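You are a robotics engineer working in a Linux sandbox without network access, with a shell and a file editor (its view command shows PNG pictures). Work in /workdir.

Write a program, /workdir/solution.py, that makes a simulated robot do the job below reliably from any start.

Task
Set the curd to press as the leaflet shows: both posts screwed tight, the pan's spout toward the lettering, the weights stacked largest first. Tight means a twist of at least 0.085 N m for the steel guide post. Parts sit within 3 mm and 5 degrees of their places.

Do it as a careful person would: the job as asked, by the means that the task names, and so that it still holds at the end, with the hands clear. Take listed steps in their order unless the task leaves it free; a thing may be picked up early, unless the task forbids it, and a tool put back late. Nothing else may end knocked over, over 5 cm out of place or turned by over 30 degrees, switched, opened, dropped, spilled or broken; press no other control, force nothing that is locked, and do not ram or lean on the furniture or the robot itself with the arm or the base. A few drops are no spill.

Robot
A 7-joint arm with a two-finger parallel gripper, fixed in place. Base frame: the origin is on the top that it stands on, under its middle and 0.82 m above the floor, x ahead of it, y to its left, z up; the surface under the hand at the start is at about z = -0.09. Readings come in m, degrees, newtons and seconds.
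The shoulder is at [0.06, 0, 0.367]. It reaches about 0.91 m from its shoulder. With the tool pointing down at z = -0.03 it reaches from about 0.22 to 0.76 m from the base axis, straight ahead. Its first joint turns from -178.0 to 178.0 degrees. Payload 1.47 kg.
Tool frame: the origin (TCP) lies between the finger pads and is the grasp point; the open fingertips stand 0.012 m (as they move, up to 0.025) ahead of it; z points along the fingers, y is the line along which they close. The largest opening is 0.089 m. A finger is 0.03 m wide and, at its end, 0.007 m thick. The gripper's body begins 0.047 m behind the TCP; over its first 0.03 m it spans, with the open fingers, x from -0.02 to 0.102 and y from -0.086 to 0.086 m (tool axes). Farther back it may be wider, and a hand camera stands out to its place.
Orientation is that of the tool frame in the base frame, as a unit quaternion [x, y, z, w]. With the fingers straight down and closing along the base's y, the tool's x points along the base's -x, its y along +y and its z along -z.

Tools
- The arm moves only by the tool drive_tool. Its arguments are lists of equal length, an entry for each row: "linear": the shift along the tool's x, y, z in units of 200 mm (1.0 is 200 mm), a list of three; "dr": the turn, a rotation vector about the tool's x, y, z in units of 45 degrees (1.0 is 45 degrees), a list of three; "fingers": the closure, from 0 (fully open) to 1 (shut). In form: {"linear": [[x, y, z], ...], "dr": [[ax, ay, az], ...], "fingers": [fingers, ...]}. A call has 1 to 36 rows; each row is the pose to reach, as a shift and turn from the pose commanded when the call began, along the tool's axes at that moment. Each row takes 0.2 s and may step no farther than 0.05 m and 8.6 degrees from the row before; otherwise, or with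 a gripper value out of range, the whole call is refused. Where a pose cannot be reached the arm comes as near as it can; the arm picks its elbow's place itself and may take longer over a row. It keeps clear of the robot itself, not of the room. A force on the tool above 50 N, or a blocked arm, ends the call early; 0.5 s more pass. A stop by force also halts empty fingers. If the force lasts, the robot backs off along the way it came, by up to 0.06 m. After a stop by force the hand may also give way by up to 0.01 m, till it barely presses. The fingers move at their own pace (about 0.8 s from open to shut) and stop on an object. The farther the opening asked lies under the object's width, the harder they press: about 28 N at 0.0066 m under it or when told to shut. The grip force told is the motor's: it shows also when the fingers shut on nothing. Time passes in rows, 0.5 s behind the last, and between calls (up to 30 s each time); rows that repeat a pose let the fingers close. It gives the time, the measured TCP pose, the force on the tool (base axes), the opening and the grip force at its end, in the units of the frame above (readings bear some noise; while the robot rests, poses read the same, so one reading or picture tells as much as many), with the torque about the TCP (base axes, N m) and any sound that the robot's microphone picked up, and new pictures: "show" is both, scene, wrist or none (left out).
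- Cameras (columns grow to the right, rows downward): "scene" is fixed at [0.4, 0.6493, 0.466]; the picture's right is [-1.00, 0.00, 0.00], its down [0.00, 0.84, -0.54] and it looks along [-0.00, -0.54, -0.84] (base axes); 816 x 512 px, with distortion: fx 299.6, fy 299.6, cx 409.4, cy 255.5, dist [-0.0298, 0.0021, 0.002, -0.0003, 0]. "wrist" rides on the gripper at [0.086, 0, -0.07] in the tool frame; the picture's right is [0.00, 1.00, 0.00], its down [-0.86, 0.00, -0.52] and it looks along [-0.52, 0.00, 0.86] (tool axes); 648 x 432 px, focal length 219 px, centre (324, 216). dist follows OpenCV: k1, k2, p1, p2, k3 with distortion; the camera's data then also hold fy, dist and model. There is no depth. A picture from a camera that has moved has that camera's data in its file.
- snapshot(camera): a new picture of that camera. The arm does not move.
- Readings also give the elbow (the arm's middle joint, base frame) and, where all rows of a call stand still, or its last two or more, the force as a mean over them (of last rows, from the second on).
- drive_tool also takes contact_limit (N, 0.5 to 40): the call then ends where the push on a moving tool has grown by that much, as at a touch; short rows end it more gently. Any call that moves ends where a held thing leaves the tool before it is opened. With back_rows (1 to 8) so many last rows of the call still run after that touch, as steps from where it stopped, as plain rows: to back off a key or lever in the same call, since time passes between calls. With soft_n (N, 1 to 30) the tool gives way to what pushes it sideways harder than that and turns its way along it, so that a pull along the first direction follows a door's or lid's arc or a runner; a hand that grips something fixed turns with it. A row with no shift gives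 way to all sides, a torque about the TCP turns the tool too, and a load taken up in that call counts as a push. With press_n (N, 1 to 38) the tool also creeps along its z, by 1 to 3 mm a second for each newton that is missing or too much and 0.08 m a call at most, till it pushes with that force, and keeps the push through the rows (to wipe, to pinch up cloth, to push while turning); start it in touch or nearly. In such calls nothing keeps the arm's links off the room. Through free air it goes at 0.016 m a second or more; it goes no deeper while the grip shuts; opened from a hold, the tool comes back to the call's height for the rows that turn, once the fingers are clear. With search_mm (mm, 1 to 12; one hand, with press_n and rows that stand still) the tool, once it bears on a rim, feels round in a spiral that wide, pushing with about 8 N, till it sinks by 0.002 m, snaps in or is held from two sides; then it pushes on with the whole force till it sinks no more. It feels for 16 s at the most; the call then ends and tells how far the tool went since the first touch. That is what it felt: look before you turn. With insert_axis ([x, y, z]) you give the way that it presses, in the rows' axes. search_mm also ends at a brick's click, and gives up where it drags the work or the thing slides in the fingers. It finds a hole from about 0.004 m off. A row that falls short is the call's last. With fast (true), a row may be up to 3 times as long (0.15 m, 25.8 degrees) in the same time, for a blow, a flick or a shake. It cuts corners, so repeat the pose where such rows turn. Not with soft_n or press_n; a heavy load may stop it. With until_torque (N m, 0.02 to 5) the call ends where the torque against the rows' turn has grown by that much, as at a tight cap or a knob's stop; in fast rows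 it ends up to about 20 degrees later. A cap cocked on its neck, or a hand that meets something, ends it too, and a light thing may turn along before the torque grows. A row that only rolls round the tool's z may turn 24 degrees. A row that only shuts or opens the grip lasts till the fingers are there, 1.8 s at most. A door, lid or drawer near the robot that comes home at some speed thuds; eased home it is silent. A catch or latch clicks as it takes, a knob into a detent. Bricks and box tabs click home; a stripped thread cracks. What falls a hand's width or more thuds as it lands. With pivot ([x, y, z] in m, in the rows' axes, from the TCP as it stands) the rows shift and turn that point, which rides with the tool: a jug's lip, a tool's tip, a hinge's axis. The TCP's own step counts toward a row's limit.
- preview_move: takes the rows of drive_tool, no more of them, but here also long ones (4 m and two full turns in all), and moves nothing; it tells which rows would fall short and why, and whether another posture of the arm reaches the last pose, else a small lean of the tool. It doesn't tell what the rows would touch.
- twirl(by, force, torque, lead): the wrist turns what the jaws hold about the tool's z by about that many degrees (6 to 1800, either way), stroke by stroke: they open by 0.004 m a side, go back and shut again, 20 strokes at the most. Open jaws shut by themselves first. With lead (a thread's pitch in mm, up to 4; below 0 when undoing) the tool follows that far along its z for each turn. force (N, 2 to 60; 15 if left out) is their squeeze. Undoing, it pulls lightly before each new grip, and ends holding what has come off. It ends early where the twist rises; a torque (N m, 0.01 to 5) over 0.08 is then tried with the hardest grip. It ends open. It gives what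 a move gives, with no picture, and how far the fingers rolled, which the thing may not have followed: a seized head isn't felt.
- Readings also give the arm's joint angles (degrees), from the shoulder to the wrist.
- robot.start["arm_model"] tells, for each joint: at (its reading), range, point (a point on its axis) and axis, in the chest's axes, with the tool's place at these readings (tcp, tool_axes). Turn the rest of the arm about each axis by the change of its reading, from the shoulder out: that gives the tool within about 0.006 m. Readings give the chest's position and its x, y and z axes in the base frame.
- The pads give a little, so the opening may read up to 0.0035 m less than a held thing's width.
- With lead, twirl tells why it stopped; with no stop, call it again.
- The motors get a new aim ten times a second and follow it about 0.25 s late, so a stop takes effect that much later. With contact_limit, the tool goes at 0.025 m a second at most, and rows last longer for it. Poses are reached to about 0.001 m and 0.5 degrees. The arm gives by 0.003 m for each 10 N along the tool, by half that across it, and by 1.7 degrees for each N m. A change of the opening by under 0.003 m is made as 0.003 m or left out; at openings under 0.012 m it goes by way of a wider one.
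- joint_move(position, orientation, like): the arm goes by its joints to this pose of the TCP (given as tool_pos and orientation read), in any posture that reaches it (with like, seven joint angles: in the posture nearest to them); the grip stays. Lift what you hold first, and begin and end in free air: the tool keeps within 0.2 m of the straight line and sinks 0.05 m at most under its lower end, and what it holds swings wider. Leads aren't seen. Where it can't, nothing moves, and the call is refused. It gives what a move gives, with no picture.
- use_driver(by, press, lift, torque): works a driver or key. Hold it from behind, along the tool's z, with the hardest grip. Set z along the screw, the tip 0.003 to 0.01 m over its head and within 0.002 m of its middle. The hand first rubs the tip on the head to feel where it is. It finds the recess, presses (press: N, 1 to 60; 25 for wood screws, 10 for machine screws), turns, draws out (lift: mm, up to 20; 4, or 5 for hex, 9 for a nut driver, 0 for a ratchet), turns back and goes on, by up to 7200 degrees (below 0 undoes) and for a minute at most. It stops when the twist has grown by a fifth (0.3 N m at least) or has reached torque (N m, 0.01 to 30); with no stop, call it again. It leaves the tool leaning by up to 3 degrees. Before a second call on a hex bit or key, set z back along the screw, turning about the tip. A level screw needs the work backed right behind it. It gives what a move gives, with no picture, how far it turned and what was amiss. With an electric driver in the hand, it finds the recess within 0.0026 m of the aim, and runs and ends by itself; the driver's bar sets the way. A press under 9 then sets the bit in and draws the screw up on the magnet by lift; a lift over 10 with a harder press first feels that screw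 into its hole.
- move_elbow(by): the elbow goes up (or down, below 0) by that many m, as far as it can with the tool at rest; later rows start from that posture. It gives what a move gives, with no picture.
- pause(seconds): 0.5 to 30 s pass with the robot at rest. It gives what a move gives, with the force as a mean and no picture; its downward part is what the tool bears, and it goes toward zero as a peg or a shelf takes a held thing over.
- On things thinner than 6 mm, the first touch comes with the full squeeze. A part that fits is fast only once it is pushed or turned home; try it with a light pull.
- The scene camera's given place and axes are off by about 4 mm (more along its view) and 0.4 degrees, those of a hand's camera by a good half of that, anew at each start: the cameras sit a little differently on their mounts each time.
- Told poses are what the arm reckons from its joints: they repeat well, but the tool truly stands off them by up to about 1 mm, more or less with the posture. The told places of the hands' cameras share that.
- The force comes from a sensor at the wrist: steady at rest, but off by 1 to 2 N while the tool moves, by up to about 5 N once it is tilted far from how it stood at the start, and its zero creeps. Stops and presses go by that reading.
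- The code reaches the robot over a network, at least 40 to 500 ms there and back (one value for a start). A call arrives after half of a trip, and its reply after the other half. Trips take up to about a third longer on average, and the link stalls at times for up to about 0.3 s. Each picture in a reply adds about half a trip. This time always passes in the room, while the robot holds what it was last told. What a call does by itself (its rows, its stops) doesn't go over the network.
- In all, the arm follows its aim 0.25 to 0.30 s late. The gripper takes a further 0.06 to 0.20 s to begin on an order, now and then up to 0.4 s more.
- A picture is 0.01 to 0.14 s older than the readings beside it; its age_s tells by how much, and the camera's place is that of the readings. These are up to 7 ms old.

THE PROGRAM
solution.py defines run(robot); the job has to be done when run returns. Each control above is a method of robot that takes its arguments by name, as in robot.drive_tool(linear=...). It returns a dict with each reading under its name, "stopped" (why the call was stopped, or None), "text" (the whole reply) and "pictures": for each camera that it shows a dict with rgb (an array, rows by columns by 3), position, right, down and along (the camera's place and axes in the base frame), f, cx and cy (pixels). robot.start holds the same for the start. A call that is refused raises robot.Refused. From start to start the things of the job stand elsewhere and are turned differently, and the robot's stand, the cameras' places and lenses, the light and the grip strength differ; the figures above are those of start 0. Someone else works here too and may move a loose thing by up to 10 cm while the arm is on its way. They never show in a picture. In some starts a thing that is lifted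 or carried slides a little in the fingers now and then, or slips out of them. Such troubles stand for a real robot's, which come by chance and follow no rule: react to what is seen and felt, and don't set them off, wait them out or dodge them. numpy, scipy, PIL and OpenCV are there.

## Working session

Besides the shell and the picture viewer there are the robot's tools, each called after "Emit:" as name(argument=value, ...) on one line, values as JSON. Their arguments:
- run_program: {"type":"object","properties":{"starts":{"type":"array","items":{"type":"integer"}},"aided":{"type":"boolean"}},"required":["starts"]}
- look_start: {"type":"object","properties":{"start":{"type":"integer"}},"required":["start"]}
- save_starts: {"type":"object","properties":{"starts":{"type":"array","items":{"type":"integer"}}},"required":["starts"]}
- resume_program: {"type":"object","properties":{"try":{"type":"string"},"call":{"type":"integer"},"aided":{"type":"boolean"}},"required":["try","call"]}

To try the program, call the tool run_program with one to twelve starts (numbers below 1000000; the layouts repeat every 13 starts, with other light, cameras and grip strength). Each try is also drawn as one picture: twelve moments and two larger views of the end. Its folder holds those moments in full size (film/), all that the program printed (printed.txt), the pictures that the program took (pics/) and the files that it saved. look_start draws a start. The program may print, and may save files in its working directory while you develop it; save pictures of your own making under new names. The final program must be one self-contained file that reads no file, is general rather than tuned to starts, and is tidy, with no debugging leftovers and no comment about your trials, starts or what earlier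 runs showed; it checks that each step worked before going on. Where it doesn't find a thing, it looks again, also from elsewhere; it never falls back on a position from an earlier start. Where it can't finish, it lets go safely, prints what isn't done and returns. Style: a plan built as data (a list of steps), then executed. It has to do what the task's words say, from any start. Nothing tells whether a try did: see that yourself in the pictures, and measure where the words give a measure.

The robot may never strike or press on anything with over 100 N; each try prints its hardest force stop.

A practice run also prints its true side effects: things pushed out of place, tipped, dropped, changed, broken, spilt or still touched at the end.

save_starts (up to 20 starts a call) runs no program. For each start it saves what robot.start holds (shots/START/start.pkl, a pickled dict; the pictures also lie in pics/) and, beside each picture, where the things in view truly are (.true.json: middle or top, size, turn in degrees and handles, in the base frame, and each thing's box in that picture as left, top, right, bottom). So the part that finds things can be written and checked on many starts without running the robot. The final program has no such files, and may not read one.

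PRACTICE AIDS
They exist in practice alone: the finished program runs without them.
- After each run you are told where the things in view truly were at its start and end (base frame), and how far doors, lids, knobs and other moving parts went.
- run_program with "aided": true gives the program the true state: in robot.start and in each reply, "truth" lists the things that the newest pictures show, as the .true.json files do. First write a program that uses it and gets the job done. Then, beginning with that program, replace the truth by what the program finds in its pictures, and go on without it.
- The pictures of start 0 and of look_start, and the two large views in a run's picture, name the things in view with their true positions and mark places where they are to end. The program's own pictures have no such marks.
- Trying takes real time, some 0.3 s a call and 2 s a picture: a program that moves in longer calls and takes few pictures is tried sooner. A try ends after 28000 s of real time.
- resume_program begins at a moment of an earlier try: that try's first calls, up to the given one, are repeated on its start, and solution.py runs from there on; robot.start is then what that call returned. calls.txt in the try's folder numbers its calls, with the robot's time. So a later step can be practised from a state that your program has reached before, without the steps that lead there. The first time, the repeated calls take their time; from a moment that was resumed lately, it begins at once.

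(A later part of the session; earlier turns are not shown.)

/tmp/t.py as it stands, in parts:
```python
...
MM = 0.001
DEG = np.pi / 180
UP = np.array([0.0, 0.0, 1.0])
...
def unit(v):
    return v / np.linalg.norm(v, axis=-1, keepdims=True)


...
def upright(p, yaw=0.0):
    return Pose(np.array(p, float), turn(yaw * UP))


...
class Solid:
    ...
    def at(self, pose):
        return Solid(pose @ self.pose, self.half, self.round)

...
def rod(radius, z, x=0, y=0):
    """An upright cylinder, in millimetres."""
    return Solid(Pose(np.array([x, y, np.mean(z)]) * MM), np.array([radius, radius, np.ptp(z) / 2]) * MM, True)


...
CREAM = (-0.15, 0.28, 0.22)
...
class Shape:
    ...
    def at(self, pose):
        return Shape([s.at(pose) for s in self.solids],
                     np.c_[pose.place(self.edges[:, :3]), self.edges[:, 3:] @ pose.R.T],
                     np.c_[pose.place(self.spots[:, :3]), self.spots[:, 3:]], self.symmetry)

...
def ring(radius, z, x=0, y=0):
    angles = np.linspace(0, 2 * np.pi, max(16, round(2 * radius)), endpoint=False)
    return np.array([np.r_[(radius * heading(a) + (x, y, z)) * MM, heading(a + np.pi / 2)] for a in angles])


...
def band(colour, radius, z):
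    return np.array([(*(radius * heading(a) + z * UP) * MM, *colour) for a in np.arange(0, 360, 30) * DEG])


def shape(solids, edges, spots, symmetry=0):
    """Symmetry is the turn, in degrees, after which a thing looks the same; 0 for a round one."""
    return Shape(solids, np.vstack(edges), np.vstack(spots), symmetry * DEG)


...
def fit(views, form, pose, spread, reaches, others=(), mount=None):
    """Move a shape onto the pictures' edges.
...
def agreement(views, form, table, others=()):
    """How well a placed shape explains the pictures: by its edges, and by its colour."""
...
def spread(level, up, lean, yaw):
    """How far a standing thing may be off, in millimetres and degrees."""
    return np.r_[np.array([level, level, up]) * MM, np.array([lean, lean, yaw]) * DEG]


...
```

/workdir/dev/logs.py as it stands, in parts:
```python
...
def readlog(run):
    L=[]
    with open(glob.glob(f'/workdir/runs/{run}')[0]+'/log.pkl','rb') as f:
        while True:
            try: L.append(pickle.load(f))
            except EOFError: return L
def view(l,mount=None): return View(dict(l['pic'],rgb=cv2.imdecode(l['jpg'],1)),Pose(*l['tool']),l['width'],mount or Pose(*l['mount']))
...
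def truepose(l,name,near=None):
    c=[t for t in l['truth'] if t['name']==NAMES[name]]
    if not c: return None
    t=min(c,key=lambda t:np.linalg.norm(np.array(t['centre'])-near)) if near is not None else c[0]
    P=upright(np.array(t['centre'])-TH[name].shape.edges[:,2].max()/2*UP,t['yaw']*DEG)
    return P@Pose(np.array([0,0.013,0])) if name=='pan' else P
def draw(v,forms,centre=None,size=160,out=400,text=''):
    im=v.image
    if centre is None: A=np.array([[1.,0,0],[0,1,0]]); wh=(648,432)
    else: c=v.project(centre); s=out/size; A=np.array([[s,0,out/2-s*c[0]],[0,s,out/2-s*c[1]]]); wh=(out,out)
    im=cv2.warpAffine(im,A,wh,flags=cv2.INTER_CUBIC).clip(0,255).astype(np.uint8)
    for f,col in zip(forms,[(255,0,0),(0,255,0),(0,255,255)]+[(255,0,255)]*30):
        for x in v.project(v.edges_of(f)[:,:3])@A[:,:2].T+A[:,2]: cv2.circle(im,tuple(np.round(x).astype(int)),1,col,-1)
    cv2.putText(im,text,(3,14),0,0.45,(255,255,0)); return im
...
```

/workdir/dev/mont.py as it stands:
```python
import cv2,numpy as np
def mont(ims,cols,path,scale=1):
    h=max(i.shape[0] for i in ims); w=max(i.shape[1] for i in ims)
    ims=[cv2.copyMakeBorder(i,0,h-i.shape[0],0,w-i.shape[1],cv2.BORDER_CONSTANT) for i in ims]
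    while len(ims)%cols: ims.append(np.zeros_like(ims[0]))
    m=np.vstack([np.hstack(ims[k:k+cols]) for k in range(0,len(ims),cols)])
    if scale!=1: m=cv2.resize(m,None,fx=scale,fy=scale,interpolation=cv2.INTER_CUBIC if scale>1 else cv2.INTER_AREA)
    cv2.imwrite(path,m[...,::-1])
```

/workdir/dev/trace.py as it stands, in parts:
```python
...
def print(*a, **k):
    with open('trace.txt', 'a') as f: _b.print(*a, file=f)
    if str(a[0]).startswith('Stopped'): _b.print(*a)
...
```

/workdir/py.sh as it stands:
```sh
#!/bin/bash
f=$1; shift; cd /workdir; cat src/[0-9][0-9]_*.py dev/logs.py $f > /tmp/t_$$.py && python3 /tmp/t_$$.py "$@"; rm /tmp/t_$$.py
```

```bash
cd /workdir && cat dev/trace.py dev/logs.py; ls runs; grep -v '^   ' runs/011_start0/trace.txt | cut -c1-200
```

```text
# ---- dev tracing
import pickle, time as _time, sys as _sys
np.set_printoptions(precision=1, suppress=True, linewidth=200)
_LOG = []
_NAMES = {'base': 'cheese press base', 'pan': 'blue whey pan', 'curd': 'wrapped curd', 'hoop': 'perforated cheese hoop', 'follower': 'wooden follower', 'bar': 'pressing bar',
          'large weight': 'large iron weight', 'medium weight': 'medium iron weight', 'small weight': 'small iron weight', 'first post': 'steel guide post', 'second post': 'steel guide post'}
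_TRUTH = [[]]
def _err(thing, pose):
    c = [t for t in _TRUTH[0] if t['name'] == _NAMES.get(thing.name)]
    if not c: return ''
    h = thing.shape.edges[:, 2].max()
    mid = pose.place([0, -0.013 if thing.name == 'pan' else 0, h / 2])
    t = min(c, key=lambda t: np.linalg.norm(mid - t['centre']))
    s = f" err {(mid - t['centre']) / MM} lean {pose.lean / DEG:.1f}/{t['tilt']}"
    return s + (f" yaw {(pose.yaw / DEG - t['yaw'] + 180) % 360 - 180:.1f}" if thing.shape.symmetry else '')
def _where():
    f, out = _sys._getframe(2), []
    while f:
        if isinstance(f.f_locals.get('self'), Job) and f.f_code.co_name[0] not in '<_': out.append(f.f_code.co_name)
        f = f.f_back
    return '/'.join(out[:2][::-1])
_call = Hand.call
def _traced_call(self, control, aim=None, **a):
    ok = _call(self, control, aim, **a); r = self.reading
    miss = (self.pose.p - aim.p) / MM if aim else ''
    stop = (r['stopped'] or '')[:90]
    print(f"   {r['time']:6.1f} {control[:5]} {_where()} p {self.pose.p / MM} miss {miss} F {r['force']} w {r['width'] / MM:.1f} g {r['grasp_force']}",
          '' if ok else 'NOT OK ' + (stop or r['text'][-150:].replace('\n', '|')), f"rolled {r['fingers rolled']} Tz {r['ft_torque'][2]}" if control == 'twirl' else '', r.get('sound') or '', flush=True)
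    extra = [k for k in r if k not in _KNOWN]
    if extra: print('      keys', {k: r[k] for k in extra})
    return ok
_KNOWN = {'stopped', 'text', 'time', 'tool_pos', 'orientation', 'force', 'ft_torque', 'width', 'grasp_force', 'joint angles', 'elbow', "joints allow a turn about the tool's z of", 'chest position', 'chest axes', 'pictures', 'truth', 'mean force', 'fingers rolled', 'strokes'}
Hand.call = _traced_call
def _look(self):
    reply = self.robot.snapshot(camera='wrist'); picture = reply['pictures']['wrist']; _TRUTH[0] = reply.get('truth', [])
    b = self.bench
    _LOG.append(dict(where=_where(), time=self.reading['time'], jpg=cv2.imencode('.png', picture['rgb'])[1], pic={k: v for k, v in picture.items() if k != 'rgb'}, tool=(self.pose.p, self.pose.R), width=self.width,
                     mount=(b.mount.p, b.mount.R), level=b.level, table=b.table, held=self.held and self.held.name, hold=self.held and (self.hold.p.copy(), self.hold.R), truth=_TRUTH[0],
                     things={n: (t.pose.p, t.pose.R, t.seat and (t.seat.p, t.seat.R)) for n, t in b.things.items() if t.pose}))
    with open('log.pkl', 'ab') as f: pickle.dump(_LOG[-1], f)
    _LOG[-1] = None
    print(f'   view {len(_LOG) - 1}')
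    return View(picture, self.pose, self.width, b.mount)
Hand.look = _look
def _after(cls, name, report):
    inner = getattr(cls, name)
    def _outer(self, *a, **k):
        t0 = _time.process_time(); out = inner(self, *a, **k); text = report(self, out, *a, **k)
        if text is not None: print(f'  {name}: {text} [{_time.process_time() - t0:.1f}s]', flush=True)
        return out
    setattr(cls, name, _outer)
_after(Job, 'calibrate', lambda s, o, v: f"{len(v)} views mount {s.bench.mount.p / MM} {turn_of(s.bench.mount.R) / DEG * 10} level {s.bench.level / MM:.1f}" + _err(s.base, s.base.pose))
_after(Bench, 'search', lambda s, o, things, views, *a: '; '.join(f"{t.name} " + ('MISSING' if t in o else f"{s.merit(t, t.pose, views):.2f}" + (_err(t, t.pose) if len(things) == 1 else '')) for t in things))
_after(Job, 'sight', lambda s, o, t, v: f"{t.name} {o} {s.bench.merit(t, t.pose, v):.2f}" + _err(t, t.pose) if t.shape is POST else None)
_after(Job, 'regard', lambda s, v: f"{s.hand.held.name} {agreement([v], s.hand.held.shape.at(v.tool @ s.hand.hold), s.bench.table)[0]:.2f} hold {s.hand.hold.p / MM} {s.hand.hold.R[:2, 2] / DEG}" + _err(s.hand.held, v.tool @ s.hand.hold))
_after(Bench, 'follow_press', lambda s, o, v, h: 'NOT SEEN' if not o else f"{agreement([v], s.press().at(o), s.table, h)[0]:.2f}" + _err(s.base, o))
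_after(Job, 'best_grasp', lambda s, o, t, *a: f"{t.name} r {s.arm.polar(t.pose.p)[1]:.3f} " + (f"tilt {o.lean / DEG:.0f} at {o.p / MM} yaw {wrap((t.pose @ o).yaw - s.arm.polar(t.pose.p)[0]) / DEG:.0f}" if o else 'NONE'))
_after(Job, 'lower', lambda s, o, z: f"{o} above {((s.hand.pose @ s.hand.hold).p[2] - z) / MM:.1f}")
_after(Hand, 'route', lambda s, o, g, m: None if o else f'NONE margin {m}')
_lettering = lettering
def lettering(view, base, side):
    m = _lettering(view, base, side); print('  lettering', side, m and round(float(m), 3)); return m
import builtins as _b
def print(*a, **k):
    with open('trace.txt', 'a') as f: _b.print(*a, file=f)
    if str(a[0]).startswith('Stopped'): _b.print(*a)
_run = run
def run(robot):
    try: _run(robot)
    except Exception:
        import traceback; print(traceback.format_exc()); _b.print('CRASH', traceback.format_exc()[-300:])
import pickle,sys,glob,time
sys.path.insert(0,'/workdir/dev')
from mont import mont
np.set_printoptions(precision=2,suppress=True,linewidth=190)
def readlog(run):
    L=[]
    with open(glob.glob(f'/workdir/runs/{run}')[0]+'/log.pkl','rb') as f:
        while True:
            try: L.append(pickle.load(f))
            except EOFError: return L
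def view(l,mount=None): return View(dict(l['pic'],rgb=cv2.imdecode(l['jpg'],1)),Pose(*l['tool']),l['width'],mount or Pose(*l['mount']))
TH=make_things()
NAMES={'base':'cheese press base','pan':'blue whey pan','curd':'wrapped curd','hoop':'perforated cheese hoop','follower':'wooden follower','bar':'pressing bar','large weight':'large iron weight','medium weight':'medium iron weight','small weight':'small iron weight','first post':'steel guide post','second post':'steel guide post'}
def truepose(l,name,near=None):
    c=[t for t in l['truth'] if t['name']==NAMES[name]]
    if not c: return None
    t=min(c,key=lambda t:np.linalg.norm(np.array(t['centre'])-near)) if near is not None else c[0]
    P=upright(np.array(t['centre'])-TH[name].shape.edges[:,2].max()/2*UP,t['yaw']*DEG)
    return P@Pose(np.array([0,0.013,0])) if name=='pan' else P
def draw(v,forms,centre=None,size=160,out=400,text=''):
    im=v.image
    if centre is None: A=np.array([[1.,0,0],[0,1,0]]); wh=(648,432)
    else: c=v.project(centre); s=out/size; A=np.array([[s,0,out/2-s*c[0]],[0,s,out/2-s*c[1]]]); wh=(out,out)
    im=cv2.warpAffine(im,A,wh,flags=cv2.INTER_CUBIC).clip(0,255).astype(np.uint8)
    for f,col in zip(forms,[(255,0,0),(0,255,0),(0,255,255)]+[(255,0,255)]*30):
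        for x in v.project(v.edges_of(f)[:,:3])@A[:,:2].T+A[:,2]: cv2.circle(im,tuple(np.round(x).astype(int)),1,col,-1)
    cv2.putText(im,text,(3,14),0,0.45,(255,255,0)); return im
def benchof(l):
    B=Bench.__new__(Bench); B.mount=Pose(*l['mount']); B.level=l['level']; B.table=l['table']; B.relief=None; B.things=make_things(); B.base=B.things['base']
    for n,(p,R,s) in l['things'].items(): B.things[n].pose=Pose(p,R); B.things[n].seat=s and Pose(*s)
    return B
002_start12
004_start9
005_start0
005_start1
005_start10
005_start11
005_start2
005_start3
005_start4
005_start5
005_start6
005_start7
005_start8
005_start9
006_start9
007_start12
007_start5
008_start6
009_start0
010_start0
011_start0
011_start2
011_start6
  calibrate: 6 views mount [   1.   -38.3 -108.6] [ 0.1 -0.8  0.8] level -89.8 err [ 1.6 -0.6 -0.3] lean 0.0/0 yaw -0.4 [0.1s]
  search: leaflet 0.74; other leaflet 0.65 [3.7s]
  search: rack 0.71; curd stand 0.79; pan 0.63; curd 0.79; hoop 0.79; follower 0.58; bar 0.72; large weight 0.84; medium weight 0.77; small weight 0.78 [5.4s]
  calibrate: 11 views mount [  -0.2  -36.9 -107.9] [-0.1 -0.   0.2] level -89.5 err [-0.3 -0.9  0. ] lean 0.0/0 yaw -0.4 [0.5s]
  lettering -1 0.994
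  lettering -1 0.943
  lettering 1 -0.046
  lettering 1 -0.04
  best_grasp: first post r 0.479 tilt 0 at [  0.   0. 142.] yaw 14 [0.3s]
  sight: first post True 0.71 err [ 0.5 -0.6  0.6] lean 0.1/0 [0.0s]
  sight: first post True 0.70 err [ 0.6 -0.7  0.5] lean 0.1/0 [0.0s]
  regard: first post 0.79 hold [  0.1   0.1 141.9] [-0. -0.] err [-0.  -0.5  0.5] lean 0.2/0 [0.0s]
  regard: first post 0.68 hold [ -0.2  -0.1 141.9] [0.1 0. ] err [-0.3 -0.1  0. ] lean 0.2/0 [0.0s]
  follow_press: 0.84 err [-0.2 -1.2  0.2] lean 0.0/0 yaw -0.4 [0.0s]
  regard: first post 0.72 hold [  0.1  -0.  141.9] [-0.  0.] err [-0.4 -0.2  0.7] lean 0.2/0 [0.0s]
  follow_press: 0.85 err [ 0.  -1.2  0.2] lean 0.0/0 yaw -0.4 [0.0s]
  lower: True above -0.2 [0.0s]
  follow_press: 0.81 err [-0.5  0.   0.1] lean 0.0/0 yaw -0.5 [0.0s]
first post off [-0.3  0.1 -0.2] twist 0.0 lean 0.10200040443816753 (np.float64(0.7133431998195268), np.float64(0.801406232210306))
  best_grasp: second post r 0.524 tilt 0 at [  0.   0. 142.] yaw -5 [0.3s]
  sight: second post True 0.79 err [ 0.8 -0.   0.5] lean 0.0/0 [0.0s]
  sight: second post True 0.70 err [ 0.8 -0.2  0.3] lean 0.0/0 [0.0s]
  regard: second post 0.86 hold [  0.2  -0.1 141.8] [-0.2  0. ] err [-0.2 -0.7  0.3] lean 0.1/0 [0.0s]
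  regard: second post 0.78 hold [ -0.1  -0.2 141.9] [-0.1  0.1] err [-0.1 -1.   0.4] lean 0.0/0 [0.0s]
  follow_press: 0.84 err [-0.5 -0.3  0.5] lean 0.0/0 yaw -0.5 [0.0s]
  regard: second post 0.76 hold [ -0.1  -0.2 141.9] [-0.1  0.1] err [-0.1 -1.3  0.6] lean 0.0/0 [0.0s]
  follow_press: 0.88 err [-0.3 -0.4  0.3] lean 0.0/0 yaw -0.5 [0.0s]
  lower: True above -0.2 [0.0s]
  follow_press: 0.87 err [-0.4 -0.2  0.2] lean 0.0/0 yaw -0.4 [0.0s]
second post off [ 0.  -0.4 -0.2] twist 0.0 lean 0.10282922166277231 (np.float64(0.7331530454674632), np.float64(0.807550636621622))
  best_grasp: pan r 0.714 tilt 0 at [ 0.  46.6 32.5] yaw -70 [2.2s]
  search: pan 0.77 err [-0.6 -0.5  0.4] lean 0.0/0 yaw -0.0 [0.2s]
  search: pan 0.72 err [-0.6 -0.4  0.1] lean 0.0/0 yaw 0.0 [0.3s]
  regard: pan 0.89 hold [ -0.4 -46.5  33. ] [0.1 0.1] err [ 0.1 -0.4 -0.1] lean 0.2/0 yaw -0.1 [0.0s]
  regard: pan 0.87 hold [ -0.5 -46.4  33.2] [0.  0.1] err [-0.4 -0.2  0.4] lean 0.1/0 yaw -0.3 [0.0s]
  follow_press: 0.89 err [-0.6 -0.5 -0.1] lean 0.1/0 yaw -0.5 [0.0s]
  regard: pan 0.86 hold [ -0.5 -46.4  33.3] [-0.   0.1] err [-0.4 -0.3 -0.7] lean 0.1/0 yaw -0.3 [0.0s]
  follow_press: 0.90 err [-0.4 -0.4 -0.1] lean 0.1/0 yaw -0.5 [0.0s]
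  lower: True above -0.6 [0.0s]
  follow_press: 0.89 err [-0.6 -0.5  0. ] lean 0.1/0 yaw -0.4 [0.0s]
pan off [ 0.4 -0.3 -0.3] twist 0.16888040778745328 lean 0.2673343739664909 (np.float64(0.8951459707403471), np.float64(0.8232669391130146))
  best_grasp: curd r 0.603 tilt 0 at [ 0.   0.  34.5] yaw -48 [4.1s]
  search: curd 0.74 err [ 0.3 -0.1  0.3] lean 0.6/0 [0.0s]
  search: curd 0.53 err [-0.1 -0.1 -0.1] lean 0.8/0 [0.0s]
  regard: curd 0.81 hold [-7.3 -0.  39.4] [2.8 0.3] err [-6.4 -2.8 -4.4] lean 2.2/0 [0.1s]
  regard: curd 0.79 hold [-7.1 -0.  39.5] [2.6 0.2] err [-6.3  0.2 -5.3] lean 0.4/2 [0.0s]
  follow_press: 0.85 err [-0.3 -0.4  0.1] lean 0.1/0 yaw -0.5 [0.0s]
  regard: curd 0.68 hold [-7.2 -0.  39.5] [2.6 0.2] err [-5.8  0.1 -5.4] lean 0.4/2 [0.0s]
  follow_press: 0.85 err [-0.1 -0.4 -0.1] lean 0.1/0 yaw -0.5 [0.0s]
  lower: True above -3.0 [0.0s]
  follow_press: 0.82 err [-0.6 -0.5  0.1] lean 0.1/0 yaw -0.5 [0.0s]
curd off [-0.6 -0.5 -3.2] twist 0.0 lean 0.3159868446318968 (np.float64(0.227150680145208), np.float64(0.779252093571883))
  best_grasp: hoop r 0.770 tilt 28 at [-3.5 -0.9 63.7] yaw -18 [3.1s]
  search: hoop 0.83 err [0.2 0.  0.6] lean 0.0/0 [0.0s]
  search: hoop 0.82 err [ 0.3 -0.3  0.6] lean 0.0/0 [0.1s]
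  regard: hoop 0.87 hold [-27.   -0.3  58.5] [26.9  0.3] err [-0.6 -1.2  0. ] lean 0.1/0 [0.0s]
  regard: hoop 0.85 hold [-27.   -0.2  58.4] [26.9  0.3] err [ 0.  -0.6  0.4] lean 0.3/0 [0.0s]
  follow_press: 0.86 err [-0.6 -0.5  0.2] lean 0.0/0 yaw -0.5 [0.0s]
  regard: hoop 0.89 hold [-26.8  -0.1  58.4] [26.8  0.2] err [ 0.5 -0.7  0.7] lean 0.3/0 [0.0s]
  follow_press: 0.85 err [-0.5 -0.5  0.2] lean 0.0/0 yaw -0.5 [0.0s]
  lower: False above 41.6 [0.0s]
  regard: hoop 0.91 hold [-25.8   0.1  58.8] [25.7 -0.1] err [ 0.4 -0.9  0.8] lean 1.4/2 [0.0s]
  follow_press: 0.85 err [-0.6 -0.6  0.3] lean 0.0/0 yaw -0.5 [0.0s]
  regard: hoop 0.92 hold [-25.7   0.2  58.8] [25.6 -0.2] err [ 0.1 -0.4  0.2] lean 0.4/0 [0.0s]
  follow_press: 0.86 err [-0.6 -0.6  0.1] lean 0.0/0 yaw -0.5 [0.0s]
  lower: True above 0.4 [0.0s]
  follow_press: 0.86 err [-0.4 -0.7  0.1] lean 0.0/0 yaw -0.5 [0.1s]
hoop off [ 1.2 -0.1  0.5] twist 0.0 lean 0.33122120242403263 (np.float64(0.9518024873600737), np.float64(0.7632456238453205))
  best_grasp: follower r 0.703 tilt 0 at [ 0.   0.  54.9] yaw -0 [1.4s]
  search: follower 0.60 err [-0.2 -0.8  0.6] lean 0.0/0 [0.1s]
  search: follower 0.53 err [-0.3 -0.9  0.4] lean 0.0/0 [0.1s]
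  regard: follower 0.74 hold [ 0.   0.1 55.1] [-0.2 -0.1] err [-0.3 -0.2 -0.1] lean 0.0/0 [0.0s]
  regard: follower 0.65 hold [ 0.   0.  55.1] [-0.1 -0.1] err [0.3 0.  0.8] lean 0.3/0 [0.0s]
  follow_press: 0.82 err [-0.2 -0.3  0.1] lean 0.0/0 yaw -0.7 [0.1s]
  regard: follower 0.72 hold [ 0.   0.1 55.2] [-0.1 -0.1] err [ 0.2 -0.8 -0.4] lean 0.3/0 [0.0s]
  follow_press: 0.82 err [-0.3 -0.5 -0.2] lean 0.0/0 yaw -0.7 [0.1s]
  lower: True above -1.0 [0.0s]
  follow_press: 0.84 err [-0.3 -0.3  0.2] lean 0.1/0 yaw -0.6 [0.1s]
follower off [ 0.6 -0.4 -1.3] twist 0.0 lean 0.12936168063236678 (np.float64(0.6889443464248299), np.float64(0.5707593835317172))
  best_grasp: bar r 0.577 tilt 0 at [ 0.   0.  89.9] yaw 34 [0.3s]
  search: bar 0.80 err [-0.4 -0.6  0.5] lean 0.0/0 yaw -0.3 [0.2s]
  search: bar 0.79 err [-0.3 -0.7  0.4] lean 0.0/0 yaw -0.3 [0.2s]
  regard: bar 0.87 hold [-0.  -0.  90.2] [0. 0.] err [-0.2 -0.7  0.6] lean 0.1/0 yaw -0.2 [0.0s]
  regard: bar 0.77 hold [-0.1  0.  90.1] [0.1 0. ] err [-0.4 -0.8  0.7] lean 0.2/0 yaw 0.3 [0.0s]
  follow_press: 0.77 err [-0.4 -0.3  0.1] lean 0.0/0 yaw -0.5 [0.1s]
  regard: bar 0.82 hold [-0.1  0.  90.2] [0.2 0. ] err [-0.  -0.4  0.8] lean 0.1/0 yaw -0.2 [0.0s]
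  follow_press: 0.78 err [-0.1 -0.3  0.1] lean 0.0/0 yaw -0.5 [0.1s]
  lower: True above -0.8 [0.0s]
  follow_press: 0.75 err [-0.5 -0.2  0.1] lean 0.0/0 yaw -0.5 [0.1s]
bar off [-0.6 -0.3 -0.8] twist 0.019252136583773734 lean 0.07767686904907717 (np.float64(0.746548286771679), np.float64(0.8087356036359613))
  best_grasp: large weight r 0.493 tilt 0 at [ 0.   0.  40.7] yaw -31 [1.5s]
  search: large weight 0.83 err [-0.  -0.3  0.4] lean 0.0/0 [0.0s]
  search: large weight 0.78 err [-0.1 -0.4  0.2] lean 0.0/0 [0.0s]
  regard: large weight 0.77 hold [-0.1 -0.  41.1] [-0.4  0.3] err [-0.2 -0.7 -0.5] lean 0.5/0 [0.0s]
  regard: large weight 0.66 hold [-0.1 -0.  41.3] [-0.7  0.3] err [ 0.  -0.3 -0.3] lean 0.1/1 [0.0s]
  follow_press: 0.75 err [-0.5 -0.3  0.1] lean 0.0/0 yaw -0.5 [0.1s]
  regard: large weight 0.73 hold [-0.1 -0.  41.5] [-0.9  0.3] err [-0.2 -0.6 -0.9] lean 0.3/1 [0.0s]
  follow_press: 0.75 err [-0.4 -0.2  0.1] lean 0.1/0 yaw -0.5 [0.1s]
  lower: True above -0.7 [0.0s]
  follow_press: 0.78 err [-0.4 -0.5 -0.1] lean 0.0/0 yaw -0.5 [0.1s]
large weight off [-1.  -0.9 -0.5] twist 0.0 lean 0.296860190287499 (np.float64(0.6283470961165368), np.float64(0.7492282738288244))
  best_grasp: medium weight r 0.737 tilt 16 at [-1.  -3.9 29.1] yaw 7 [2.0s]
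  search: medium weight 0.81 err [ 0.3 -0.5  0.7] lean 0.0/0 [0.1s]
  search: medium weight 0.70 err [ 0.4 -0.7  0.6] lean 0.0/0 [0.1s]
  regard: medium weight 0.76 hold [-4.8  0.1 29.4] [15.6  0.2] err [-0.4 -0.2  0. ] lean 0.4/0 [0.0s]
  regard: medium weight 0.66 hold [-4.8  0.1 29.5] [15.2  0.2] err [ 0.1 -0.6 -0.1] lean 0.5/0 [0.0s]
  follow_press: 0.72 err [-0.7 -0.4  0.2] lean 0.0/0 yaw -0.5 [0.1s]
  regard: medium weight 0.67 hold [-4.9  0.  29.6] [14.9  0.2] err [-0.2 -0.4 -0.1] lean 0.3/1 [0.0s]
  follow_press: 0.72 err [-0.4 -0.3  0.1] lean 0.0/0 yaw -0.5 [0.1s]
  lower: True above -0.9 [0.0s]
  follow_press: 0.77 err [-0.2 -0.3  0.1] lean 0.1/0 yaw -0.5 [0.1s]
medium weight off [-0.6 -1.3 -1. ] twist 0.0 lean 0.362707574137193 (np.float64(0.6712197223314811), np.float64(0.7358534986322577))
  best_grasp: small weight r 0.662 tilt 0 at [ 0.   0.  29.7] yaw 3 [1.1s]
  search: small weight 0.83 err [-0.1 -0.6  0.5] lean 0.0/0 [0.1s]
  search: small weight 0.69 err [-0.4 -0.5  0.4] lean 0.0/0 [0.1s]
  regard: small weight 0.73 hold [-0.  0. 30.] [ 0.  -0.1] err [-1.1 -0.4  0.4] lean 0.1/0 [0.0s]
  regard: small weight 0.62 hold [ 0.   0.  30.1] [-0.  -0.1] err [-0.3 -0.9 -0.9] lean 0.2/0 [0.0s]
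  follow_press: 0.71 err [-0.7 -0.3 -0.1] lean 0.0/0 yaw -0.5 [0.1s]
  regard: small weight 0.67 hold [ 0.1  0.  30.2] [-0.3 -0.1] err [-0.  -0.5 -0.2] lean 0.1/0 [0.0s]
  follow_press: 0.72 err [-0.5 -0.4 -0. ] lean 0.0/0 yaw -0.4 [0.1s]
  lower: True above -0.5 [0.0s]
  follow_press: 0.70 err [-0.5 -0.4  0.1] lean 0.0/0 yaw -0.5 [0.1s]
small weight off [-0.4 -0.6 -0.8] twist 0.0 lean 0.16235304456318111 (np.float64(0.6527355848077627), np.float64(0.5371126670103806))
```

```bash
cd /workdir && cat dev/mont.py && cat > /tmp/a.py <<'EOF'
ims=[]
for run in ('011_start0','011_start6'):
    L=readlog(run)
    idx=[i for i,l in enumerate(L) if l['held']=='curd']
    print(run,idx,[ (i,L[i]['where']) for i in range(idx[0]-3,idx[-1]+2)])
    for i in (idx[0]-1,idx[0],idx[-1],idx[-1]+1):
        l=L[i]; v=view(l); P=truepose(l,'curd')
        print([t for t in l['truth'] if 'curd' in t['name']][0])
        ims.append(draw(v,[],P.p+0.02*UP,150,450,f'{run} {i}'))
mont(ims,4,'pics/a.png')
EOF
./py.sh /tmp/a.py
```

```text
import cv2,numpy as np
def mont(ims,cols,path,scale=1):
    h=max(i.shape[0] for i in ims); w=max(i.shape[1] for i in ims)
    ims=[cv2.copyMakeBorder(i,0,h-i.shape[0],0,w-i.shape[1],cv2.BORDER_CONSTANT) for i in ims]
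    while len(ims)%cols: ims.append(np.zeros_like(ims[0]))
    m=np.vstack([np.hstack(ims[k:k+cols]) for k in range(0,len(ims),cols)])
    if scale!=1: m=cv2.resize(m,None,fx=scale,fy=scale,interpolation=cv2.INTER_CUBIC if scale>1 else cv2.INTER_AREA)
    cv2.imwrite(path,m[...,::-1])
011_start0 [34, 35, 36] [(31, 'perform/check'), (32, 'perform/take'), (33, 'perform/take'), (34, 'grip/regard'), (35, 'insert/regard'), (36, 'insert/regard'), (37, 'perform/check')]
{'name': 'wrapped curd', 'centre': [0.333, 0.538, -0.07], 'size': [0.051, 0.051, 0.04], 'yaw': -81.0, 'tilt': 0, 'foot_top_z': [-0.09, -0.05]}
{'name': 'wrapped curd', 'centre': [0.333, 0.539, -0.026], 'size': [0.051, 0.051, 0.04], 'yaw': -82.0, 'tilt': 0, 'foot_top_z': [-0.046, -0.006]}
{'name': 'wrapped curd', 'centre': [0.498, 0.344, -0.026], 'size': [0.051, 0.051, 0.04], 'yaw': -106.0, 'tilt': 2, 'foot_top_z': [-0.047, -0.005]}
{'name': 'wrapped curd', 'centre': [0.499, 0.343, -0.039], 'size': [0.051, 0.051, 0.04], 'yaw': -107.0, 'tilt': 0, 'foot_top_z': [-0.059, -0.019]}
011_start6 [34, 35, 36, 37] [(31, 'perform/check'), (32, 'perform/take'), (33, 'perform/take'), (34, 'grip/regard'), (35, 'insert/regard'), (36, 'insert/regard'), (37, 'insert/regard'), (38, 'perform/check')]
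{'name': 'wrapped curd', 'centre': [0.599, -0.375, 0.02], 'size': [0.051, 0.051, 0.04], 'yaw': 96.0, 'tilt': 0, 'foot_top_z': [0.0, 0.04]}
{'name': 'wrapped curd', 'centre': [0.599, -0.376, 0.064], 'size': [0.051, 0.051, 0.04], 'yaw': 96.0, 'tilt': 0, 'foot_top_z': [0.044, 0.084]}
{'name': 'wrapped curd', 'centre': [0.502, -0.032, 0.067], 'size': [0.051, 0.051, 0.04], 'yaw': 22.0, 'tilt': 4, 'foot_top_z': [0.046, 0.089]}
{'name': 'wrapped curd', 'centre': [0.503, -0.034, 0.051], 'size': [0.051, 0.051, 0.04], 'yaw': 25.0, 'tilt': 0, 'foot_top_z': [0.031, 0.071]}
```

View /workdir/pics/a.png

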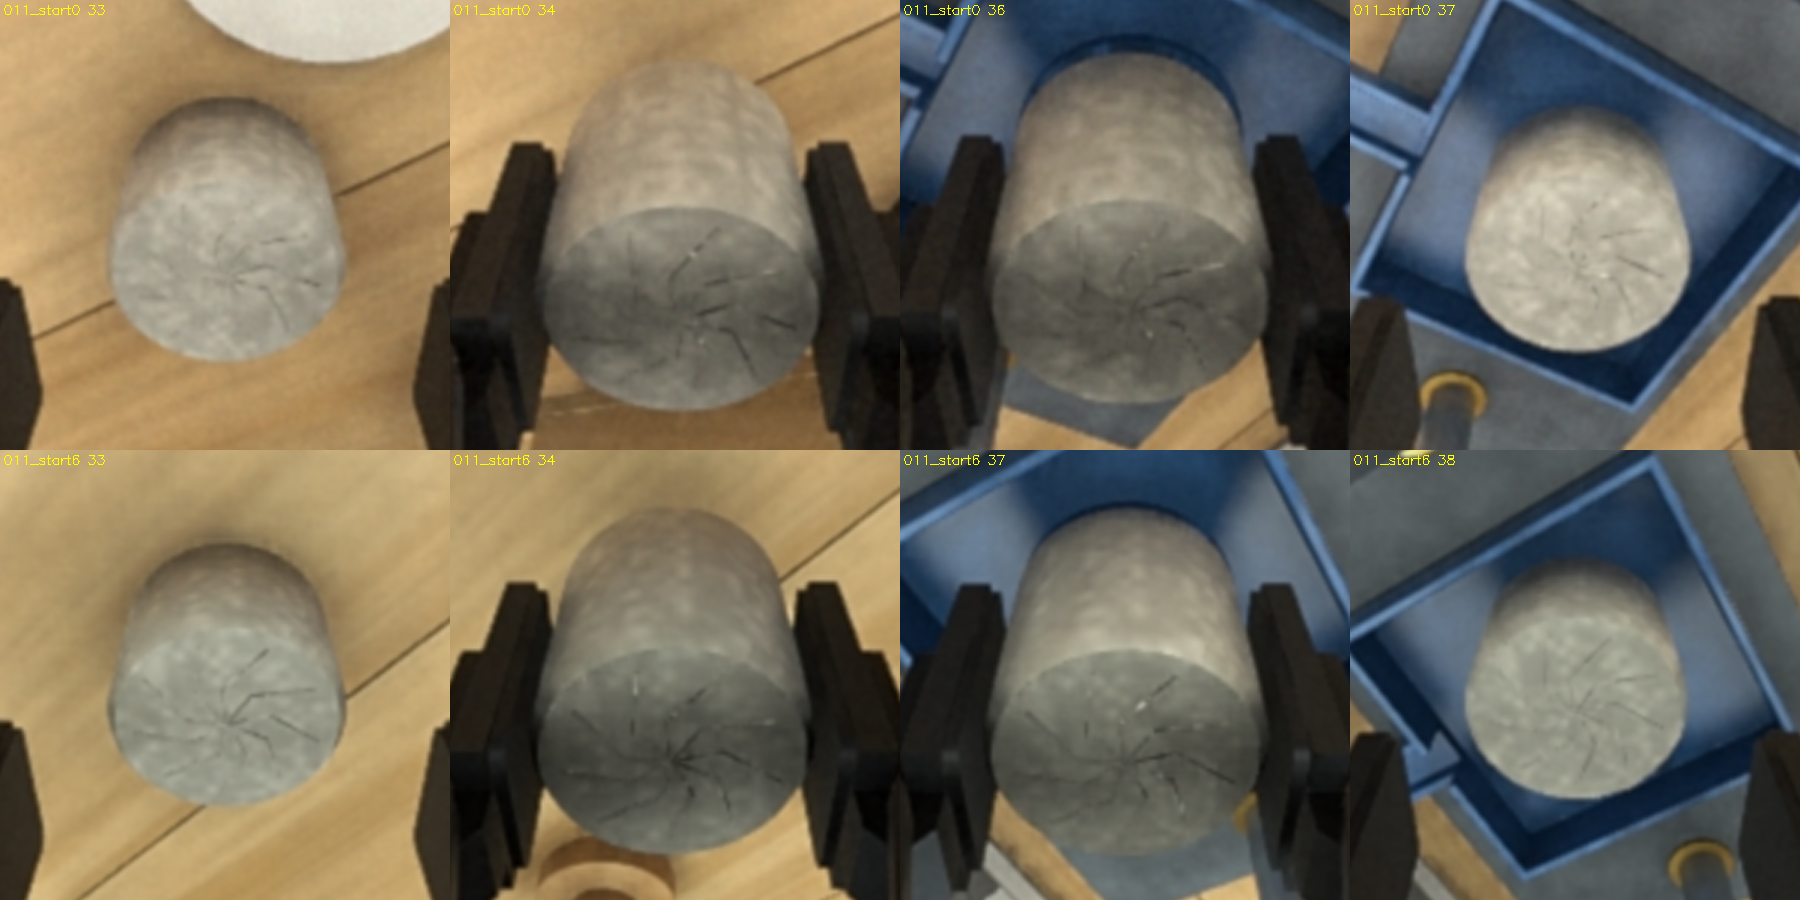

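```bash
cd /workdir && cat > /tmp/a.py <<'EOF'
data=[]
for run in ('011_start0','011_start6'):
    L=readlog(run)
    idx=[i for i,l in enumerate(L) if l['held']=='curd']
    for i in (idx[0]-2,idx[0]-1,idx[0],idx[-1]+1):
        l=L[i]; data.append((view(l),truepose(l,'curd'),l))
def mk(rt,zt,rf,zf,rm):
    return shape([rod(rm,(8,32)),rod(min(rt,rf),(zf,zt))],[ring(rt,zt),ring(rf,zf)],[band(CREAM,16,40)])
def score(par):
    S=mk(*par); out=[]
    for v,P,l in data:
        Q=fit([v],S,P,spread(0.7,0.5,0.3,0.1),(3,2,2))
        out.append(agreement([v],S.at(Q),l['table'])[0])
    return np.array(out)
par=np.array([24,40,24,0,25.3])
for it in range(2):
  for k in (0,2,4,3):
    c=[]
    for d in np.arange(-2,2.1,0.4):
        q=par.copy(); q[k]+=d; c.append((score(q).mean(),d))
    print(k,np.array(c)[:,0]); par[k]+=max(c)[1]
  print(par,score(par))
S=mk(*par); ims=[]
for v,P,l in data:
    Q=fit([v],S,P,spread(3,2,2,0.1),(6,4,3,2,2)); print((Q.p-P.p)/MM,Q.lean/DEG)
    ims.append(draw(v,[S.at(Q)],P.p+0.02*UP,150,450))
mont(ims,4,'pics/a.png')
EOF
./py.sh /tmp/a.py
```

```text
0 [0.3  0.34 0.42 0.53 0.59 0.58 0.56 0.54 0.5  0.45 0.39]
2 [0.54 0.54 0.54 0.55 0.55 0.59 0.61 0.6  0.57 0.55 0.54]
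4 [0.53 0.53 0.57 0.59 0.6  0.61 0.61 0.6  0.58 0.55 0.53]
3 [0.57 0.58 0.6  0.61 0.62 0.61 0.61 0.61 0.6  0.58 0.56]
[23.6 40.  24.4 -0.4 25.7] [0.71 0.62 0.41 0.67 0.77 0.6  0.48 0.66]
0 [0.27 0.32 0.37 0.44 0.55 0.62 0.61 0.58 0.56 0.52 0.47]
2 [0.55 0.54 0.55 0.57 0.61 0.62 0.59 0.56 0.55 0.54 0.52]
4 [0.53 0.57 0.59 0.6  0.61 0.62 0.6  0.58 0.55 0.53 0.51]
3 [0.56 0.57 0.58 0.6  0.61 0.62 0.61 0.61 0.61 0.6  0.58]
[23.6 40.  24.4 -0.4 25.7] [0.71 0.62 0.41 0.67 0.77 0.6  0.48 0.66]
[0.56 0.29 0.62] 0.23489349576182786
[0.09 0.14 0.38] 0.1483997784294327
[-1.08 -0.31 -0.08] 0.13940261795840822
[ 0.01 -0.51  0.27] 0.1107267710590272
[ 0.77 -0.21  0.49] 0.07336151647417098
[ 0.69 -0.37 -0.4 ] 0.07289369619387295
[-0.55 -0.16 -0.52] 0.20939957755494853
[-0.06 -0.43  0.05] 0.15347391978468047
```

View /workdir/pics/a.png

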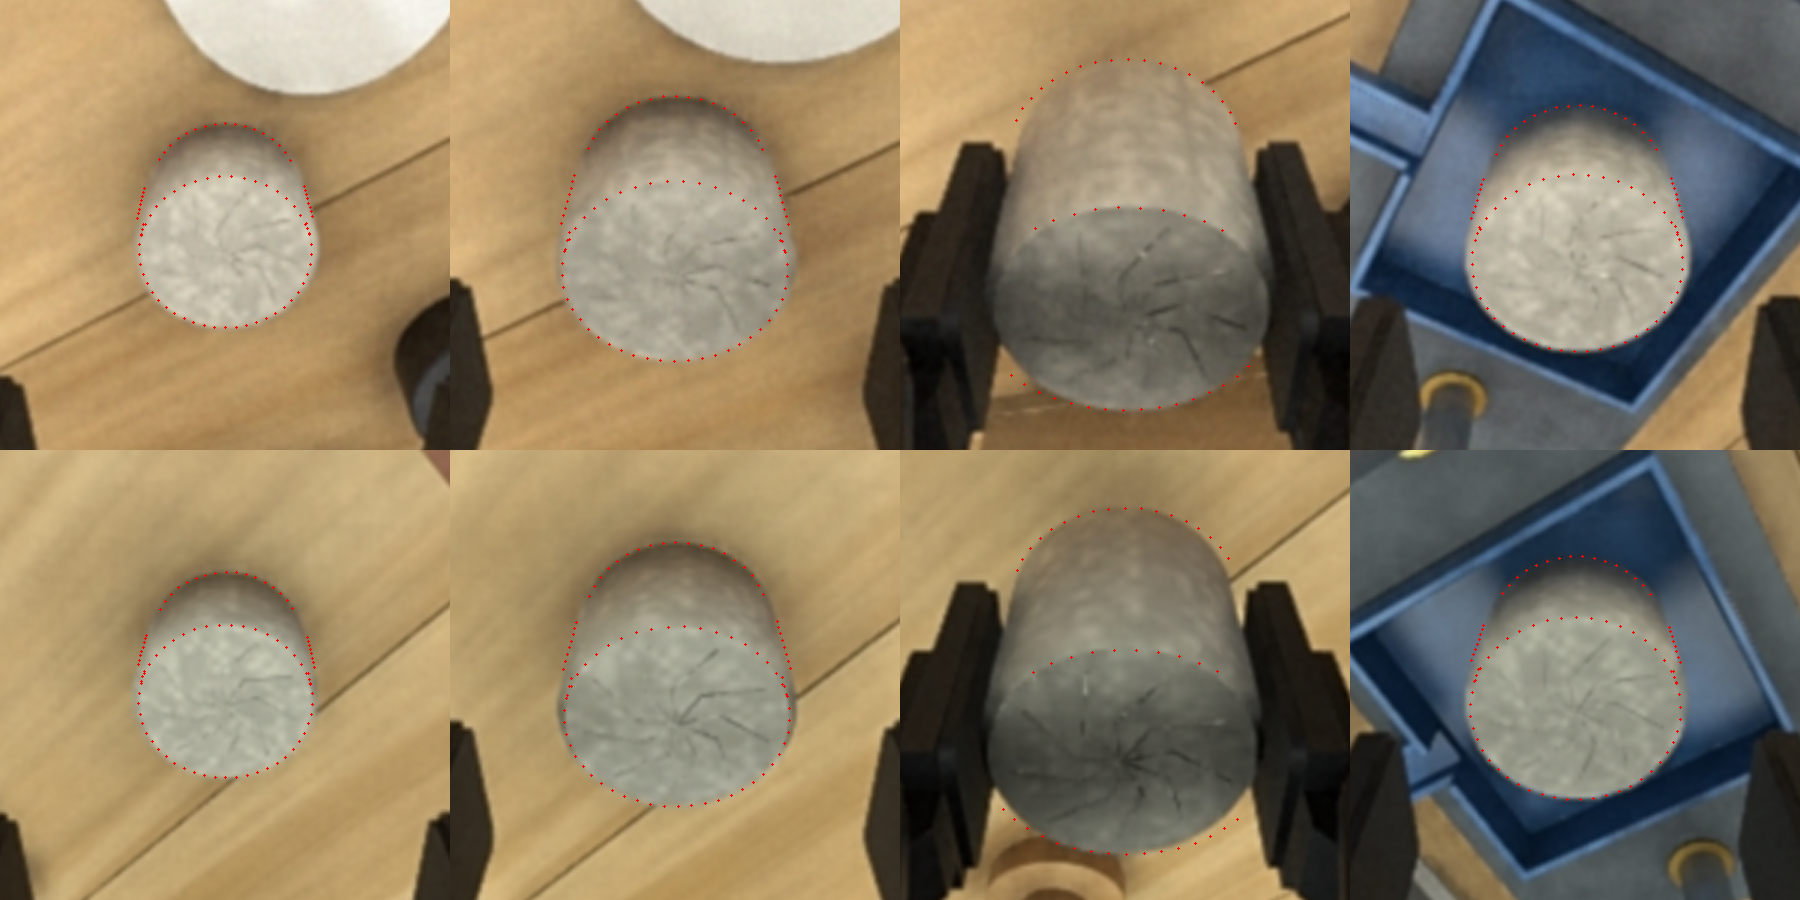

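```bash
cd /workdir && cat > /tmp/a.py <<'EOF'
data=[]
for run in ('011_start0','011_start6'):
    L=readlog(run)
    idx=[i for i,l in enumerate(L) if l['held']=='curd']
    for i in (idx[0]-2,idx[0]-1,idx[0],idx[-1],idx[-1]+1):
        l=L[i]; P=truepose(l,'curd'); v=view(l); P=upright(P.p,v.tool.yaw); data.append((v,P,l))
def mk(rt,zt,rf,zf,rm,zm,k,held):
    S=shape([rod(rm,(8,zm)),rod(min(rt,rf)-1,(zf,zt))],[ring(rt,zt),ring(rf,zf)],[band(CREAM,16,40)])
    if held: S.edges[:,1]*=k; S.edges[:,4]*=k; S.edges[:,3:]=unit(S.edges[:,3:])
    return S
def score(par):
    out=[]
    for v,P,l in data:
        S=mk(*par,l['held'])
        Q=fit([v],S,P,spread(0.7,0.5,2 if l['held'] else 0.3,0.1),(3,2,2))
        out.append(agreement([v],S.at(Q),l['table'])[0])
    return np.array(out)
par=np.array([23.6,40,24.4,0,25.6,33,0.9])
for it in range(2):
  for k,s in ((6,0.05),(0,0.5),(1,0.5),(2,0.5),(4,0.5),(3,1),(5,2)):
    c=[]
    for d in np.arange(-2,2.1,0.4)*s:
        q=par.copy(); q[k]+=d; c.append((score(q).mean(),d))
    print(k,np.array(c)[:,0]); par[k]+=max(c)[1]
  print(par,score(par))
ims=[]
for v,P,l in data:
    S=mk(*par,l['held'])
    Q=fit([v],S,P,spread(3,2,2,0.1),(6,4,3,2,2)); print((Q.p-P.p)/MM,Q.lean/DEG)
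    ims.append(draw(v,[S.at(Q)],P.p+0.02*UP,150,380))
mont(ims,5,'pics/a.png')
EOF
./py.sh /tmp/a.py
```

```text
6 [0.51 0.54 0.57 0.59 0.61 0.6  0.59 0.59 0.58 0.57 0.56]
0 [0.4  0.45 0.49 0.55 0.6  0.61 0.6  0.59 0.59 0.57 0.55]
1 [0.52 0.54 0.56 0.57 0.6  0.61 0.61 0.6  0.59 0.57 0.56]
2 [0.55 0.55 0.56 0.58 0.6  0.61 0.62 0.62 0.62 0.61 0.6 ]
4 [0.6  0.61 0.61 0.62 0.62 0.62 0.62 0.62 0.61 0.6  0.58]
3 [0.59 0.6  0.61 0.61 0.61 0.62 0.62 0.61 0.6  0.59 0.58]
5 [0.61 0.61 0.61 0.61 0.61 0.62 0.62 0.62 0.62 0.63 0.63]
[23.6  40.2  24.8  -0.   25.6  37.    0.88] [0.75 0.61 0.63 0.51 0.66 0.75 0.58 0.71 0.46 0.67]
6 [0.53 0.55 0.57 0.6  0.63 0.63 0.62 0.61 0.6  0.59 0.59]
0 [0.46 0.49 0.53 0.58 0.62 0.63 0.63 0.63 0.62 0.59 0.56]
1 [0.59 0.6  0.61 0.63 0.64 0.63 0.63 0.63 0.62 0.59 0.56]
2 [0.57 0.59 0.6  0.61 0.63 0.64 0.64 0.63 0.63 0.61 0.59]
4 [0.62 0.62 0.63 0.63 0.64 0.64 0.64 0.63 0.62 0.61 0.6 ]
3 [0.6  0.62 0.63 0.63 0.64 0.64 0.63 0.62 0.61 0.6  0.59]
5 [0.63 0.63 0.63 0.63 0.64 0.64 0.64 0.64 0.65 0.65 0.65]
[23.8  40.   24.8  -0.   25.6  41.    0.88] [0.69 0.68 0.32 0.68 0.73 0.68 0.65 0.68 0.74 0.67]
[ 0.32 -0.01 -0.06] 0.06947984490717864
[-0.2  -0.08 -0.06] 0.19044775820721924
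[-0.37 -0.45  0.14] 0.06819958862220678
[ 0.52 -0.14 -0.08] 0.022579749670174353
[-0.2  -0.59  0.01] 0.1453892370626202
[ 0.44 -0.18 -0.09] 0.11149157687029333
[ 0.57 -0.42 -0.02] 0.10213859576965996
[0.1  0.35 0.06] 0.07789281845885505
[-0.17 -0.22  0.02] 0.042635285178637704
[-0.28 -0.17 -0.24] 0.41059755162908196
```

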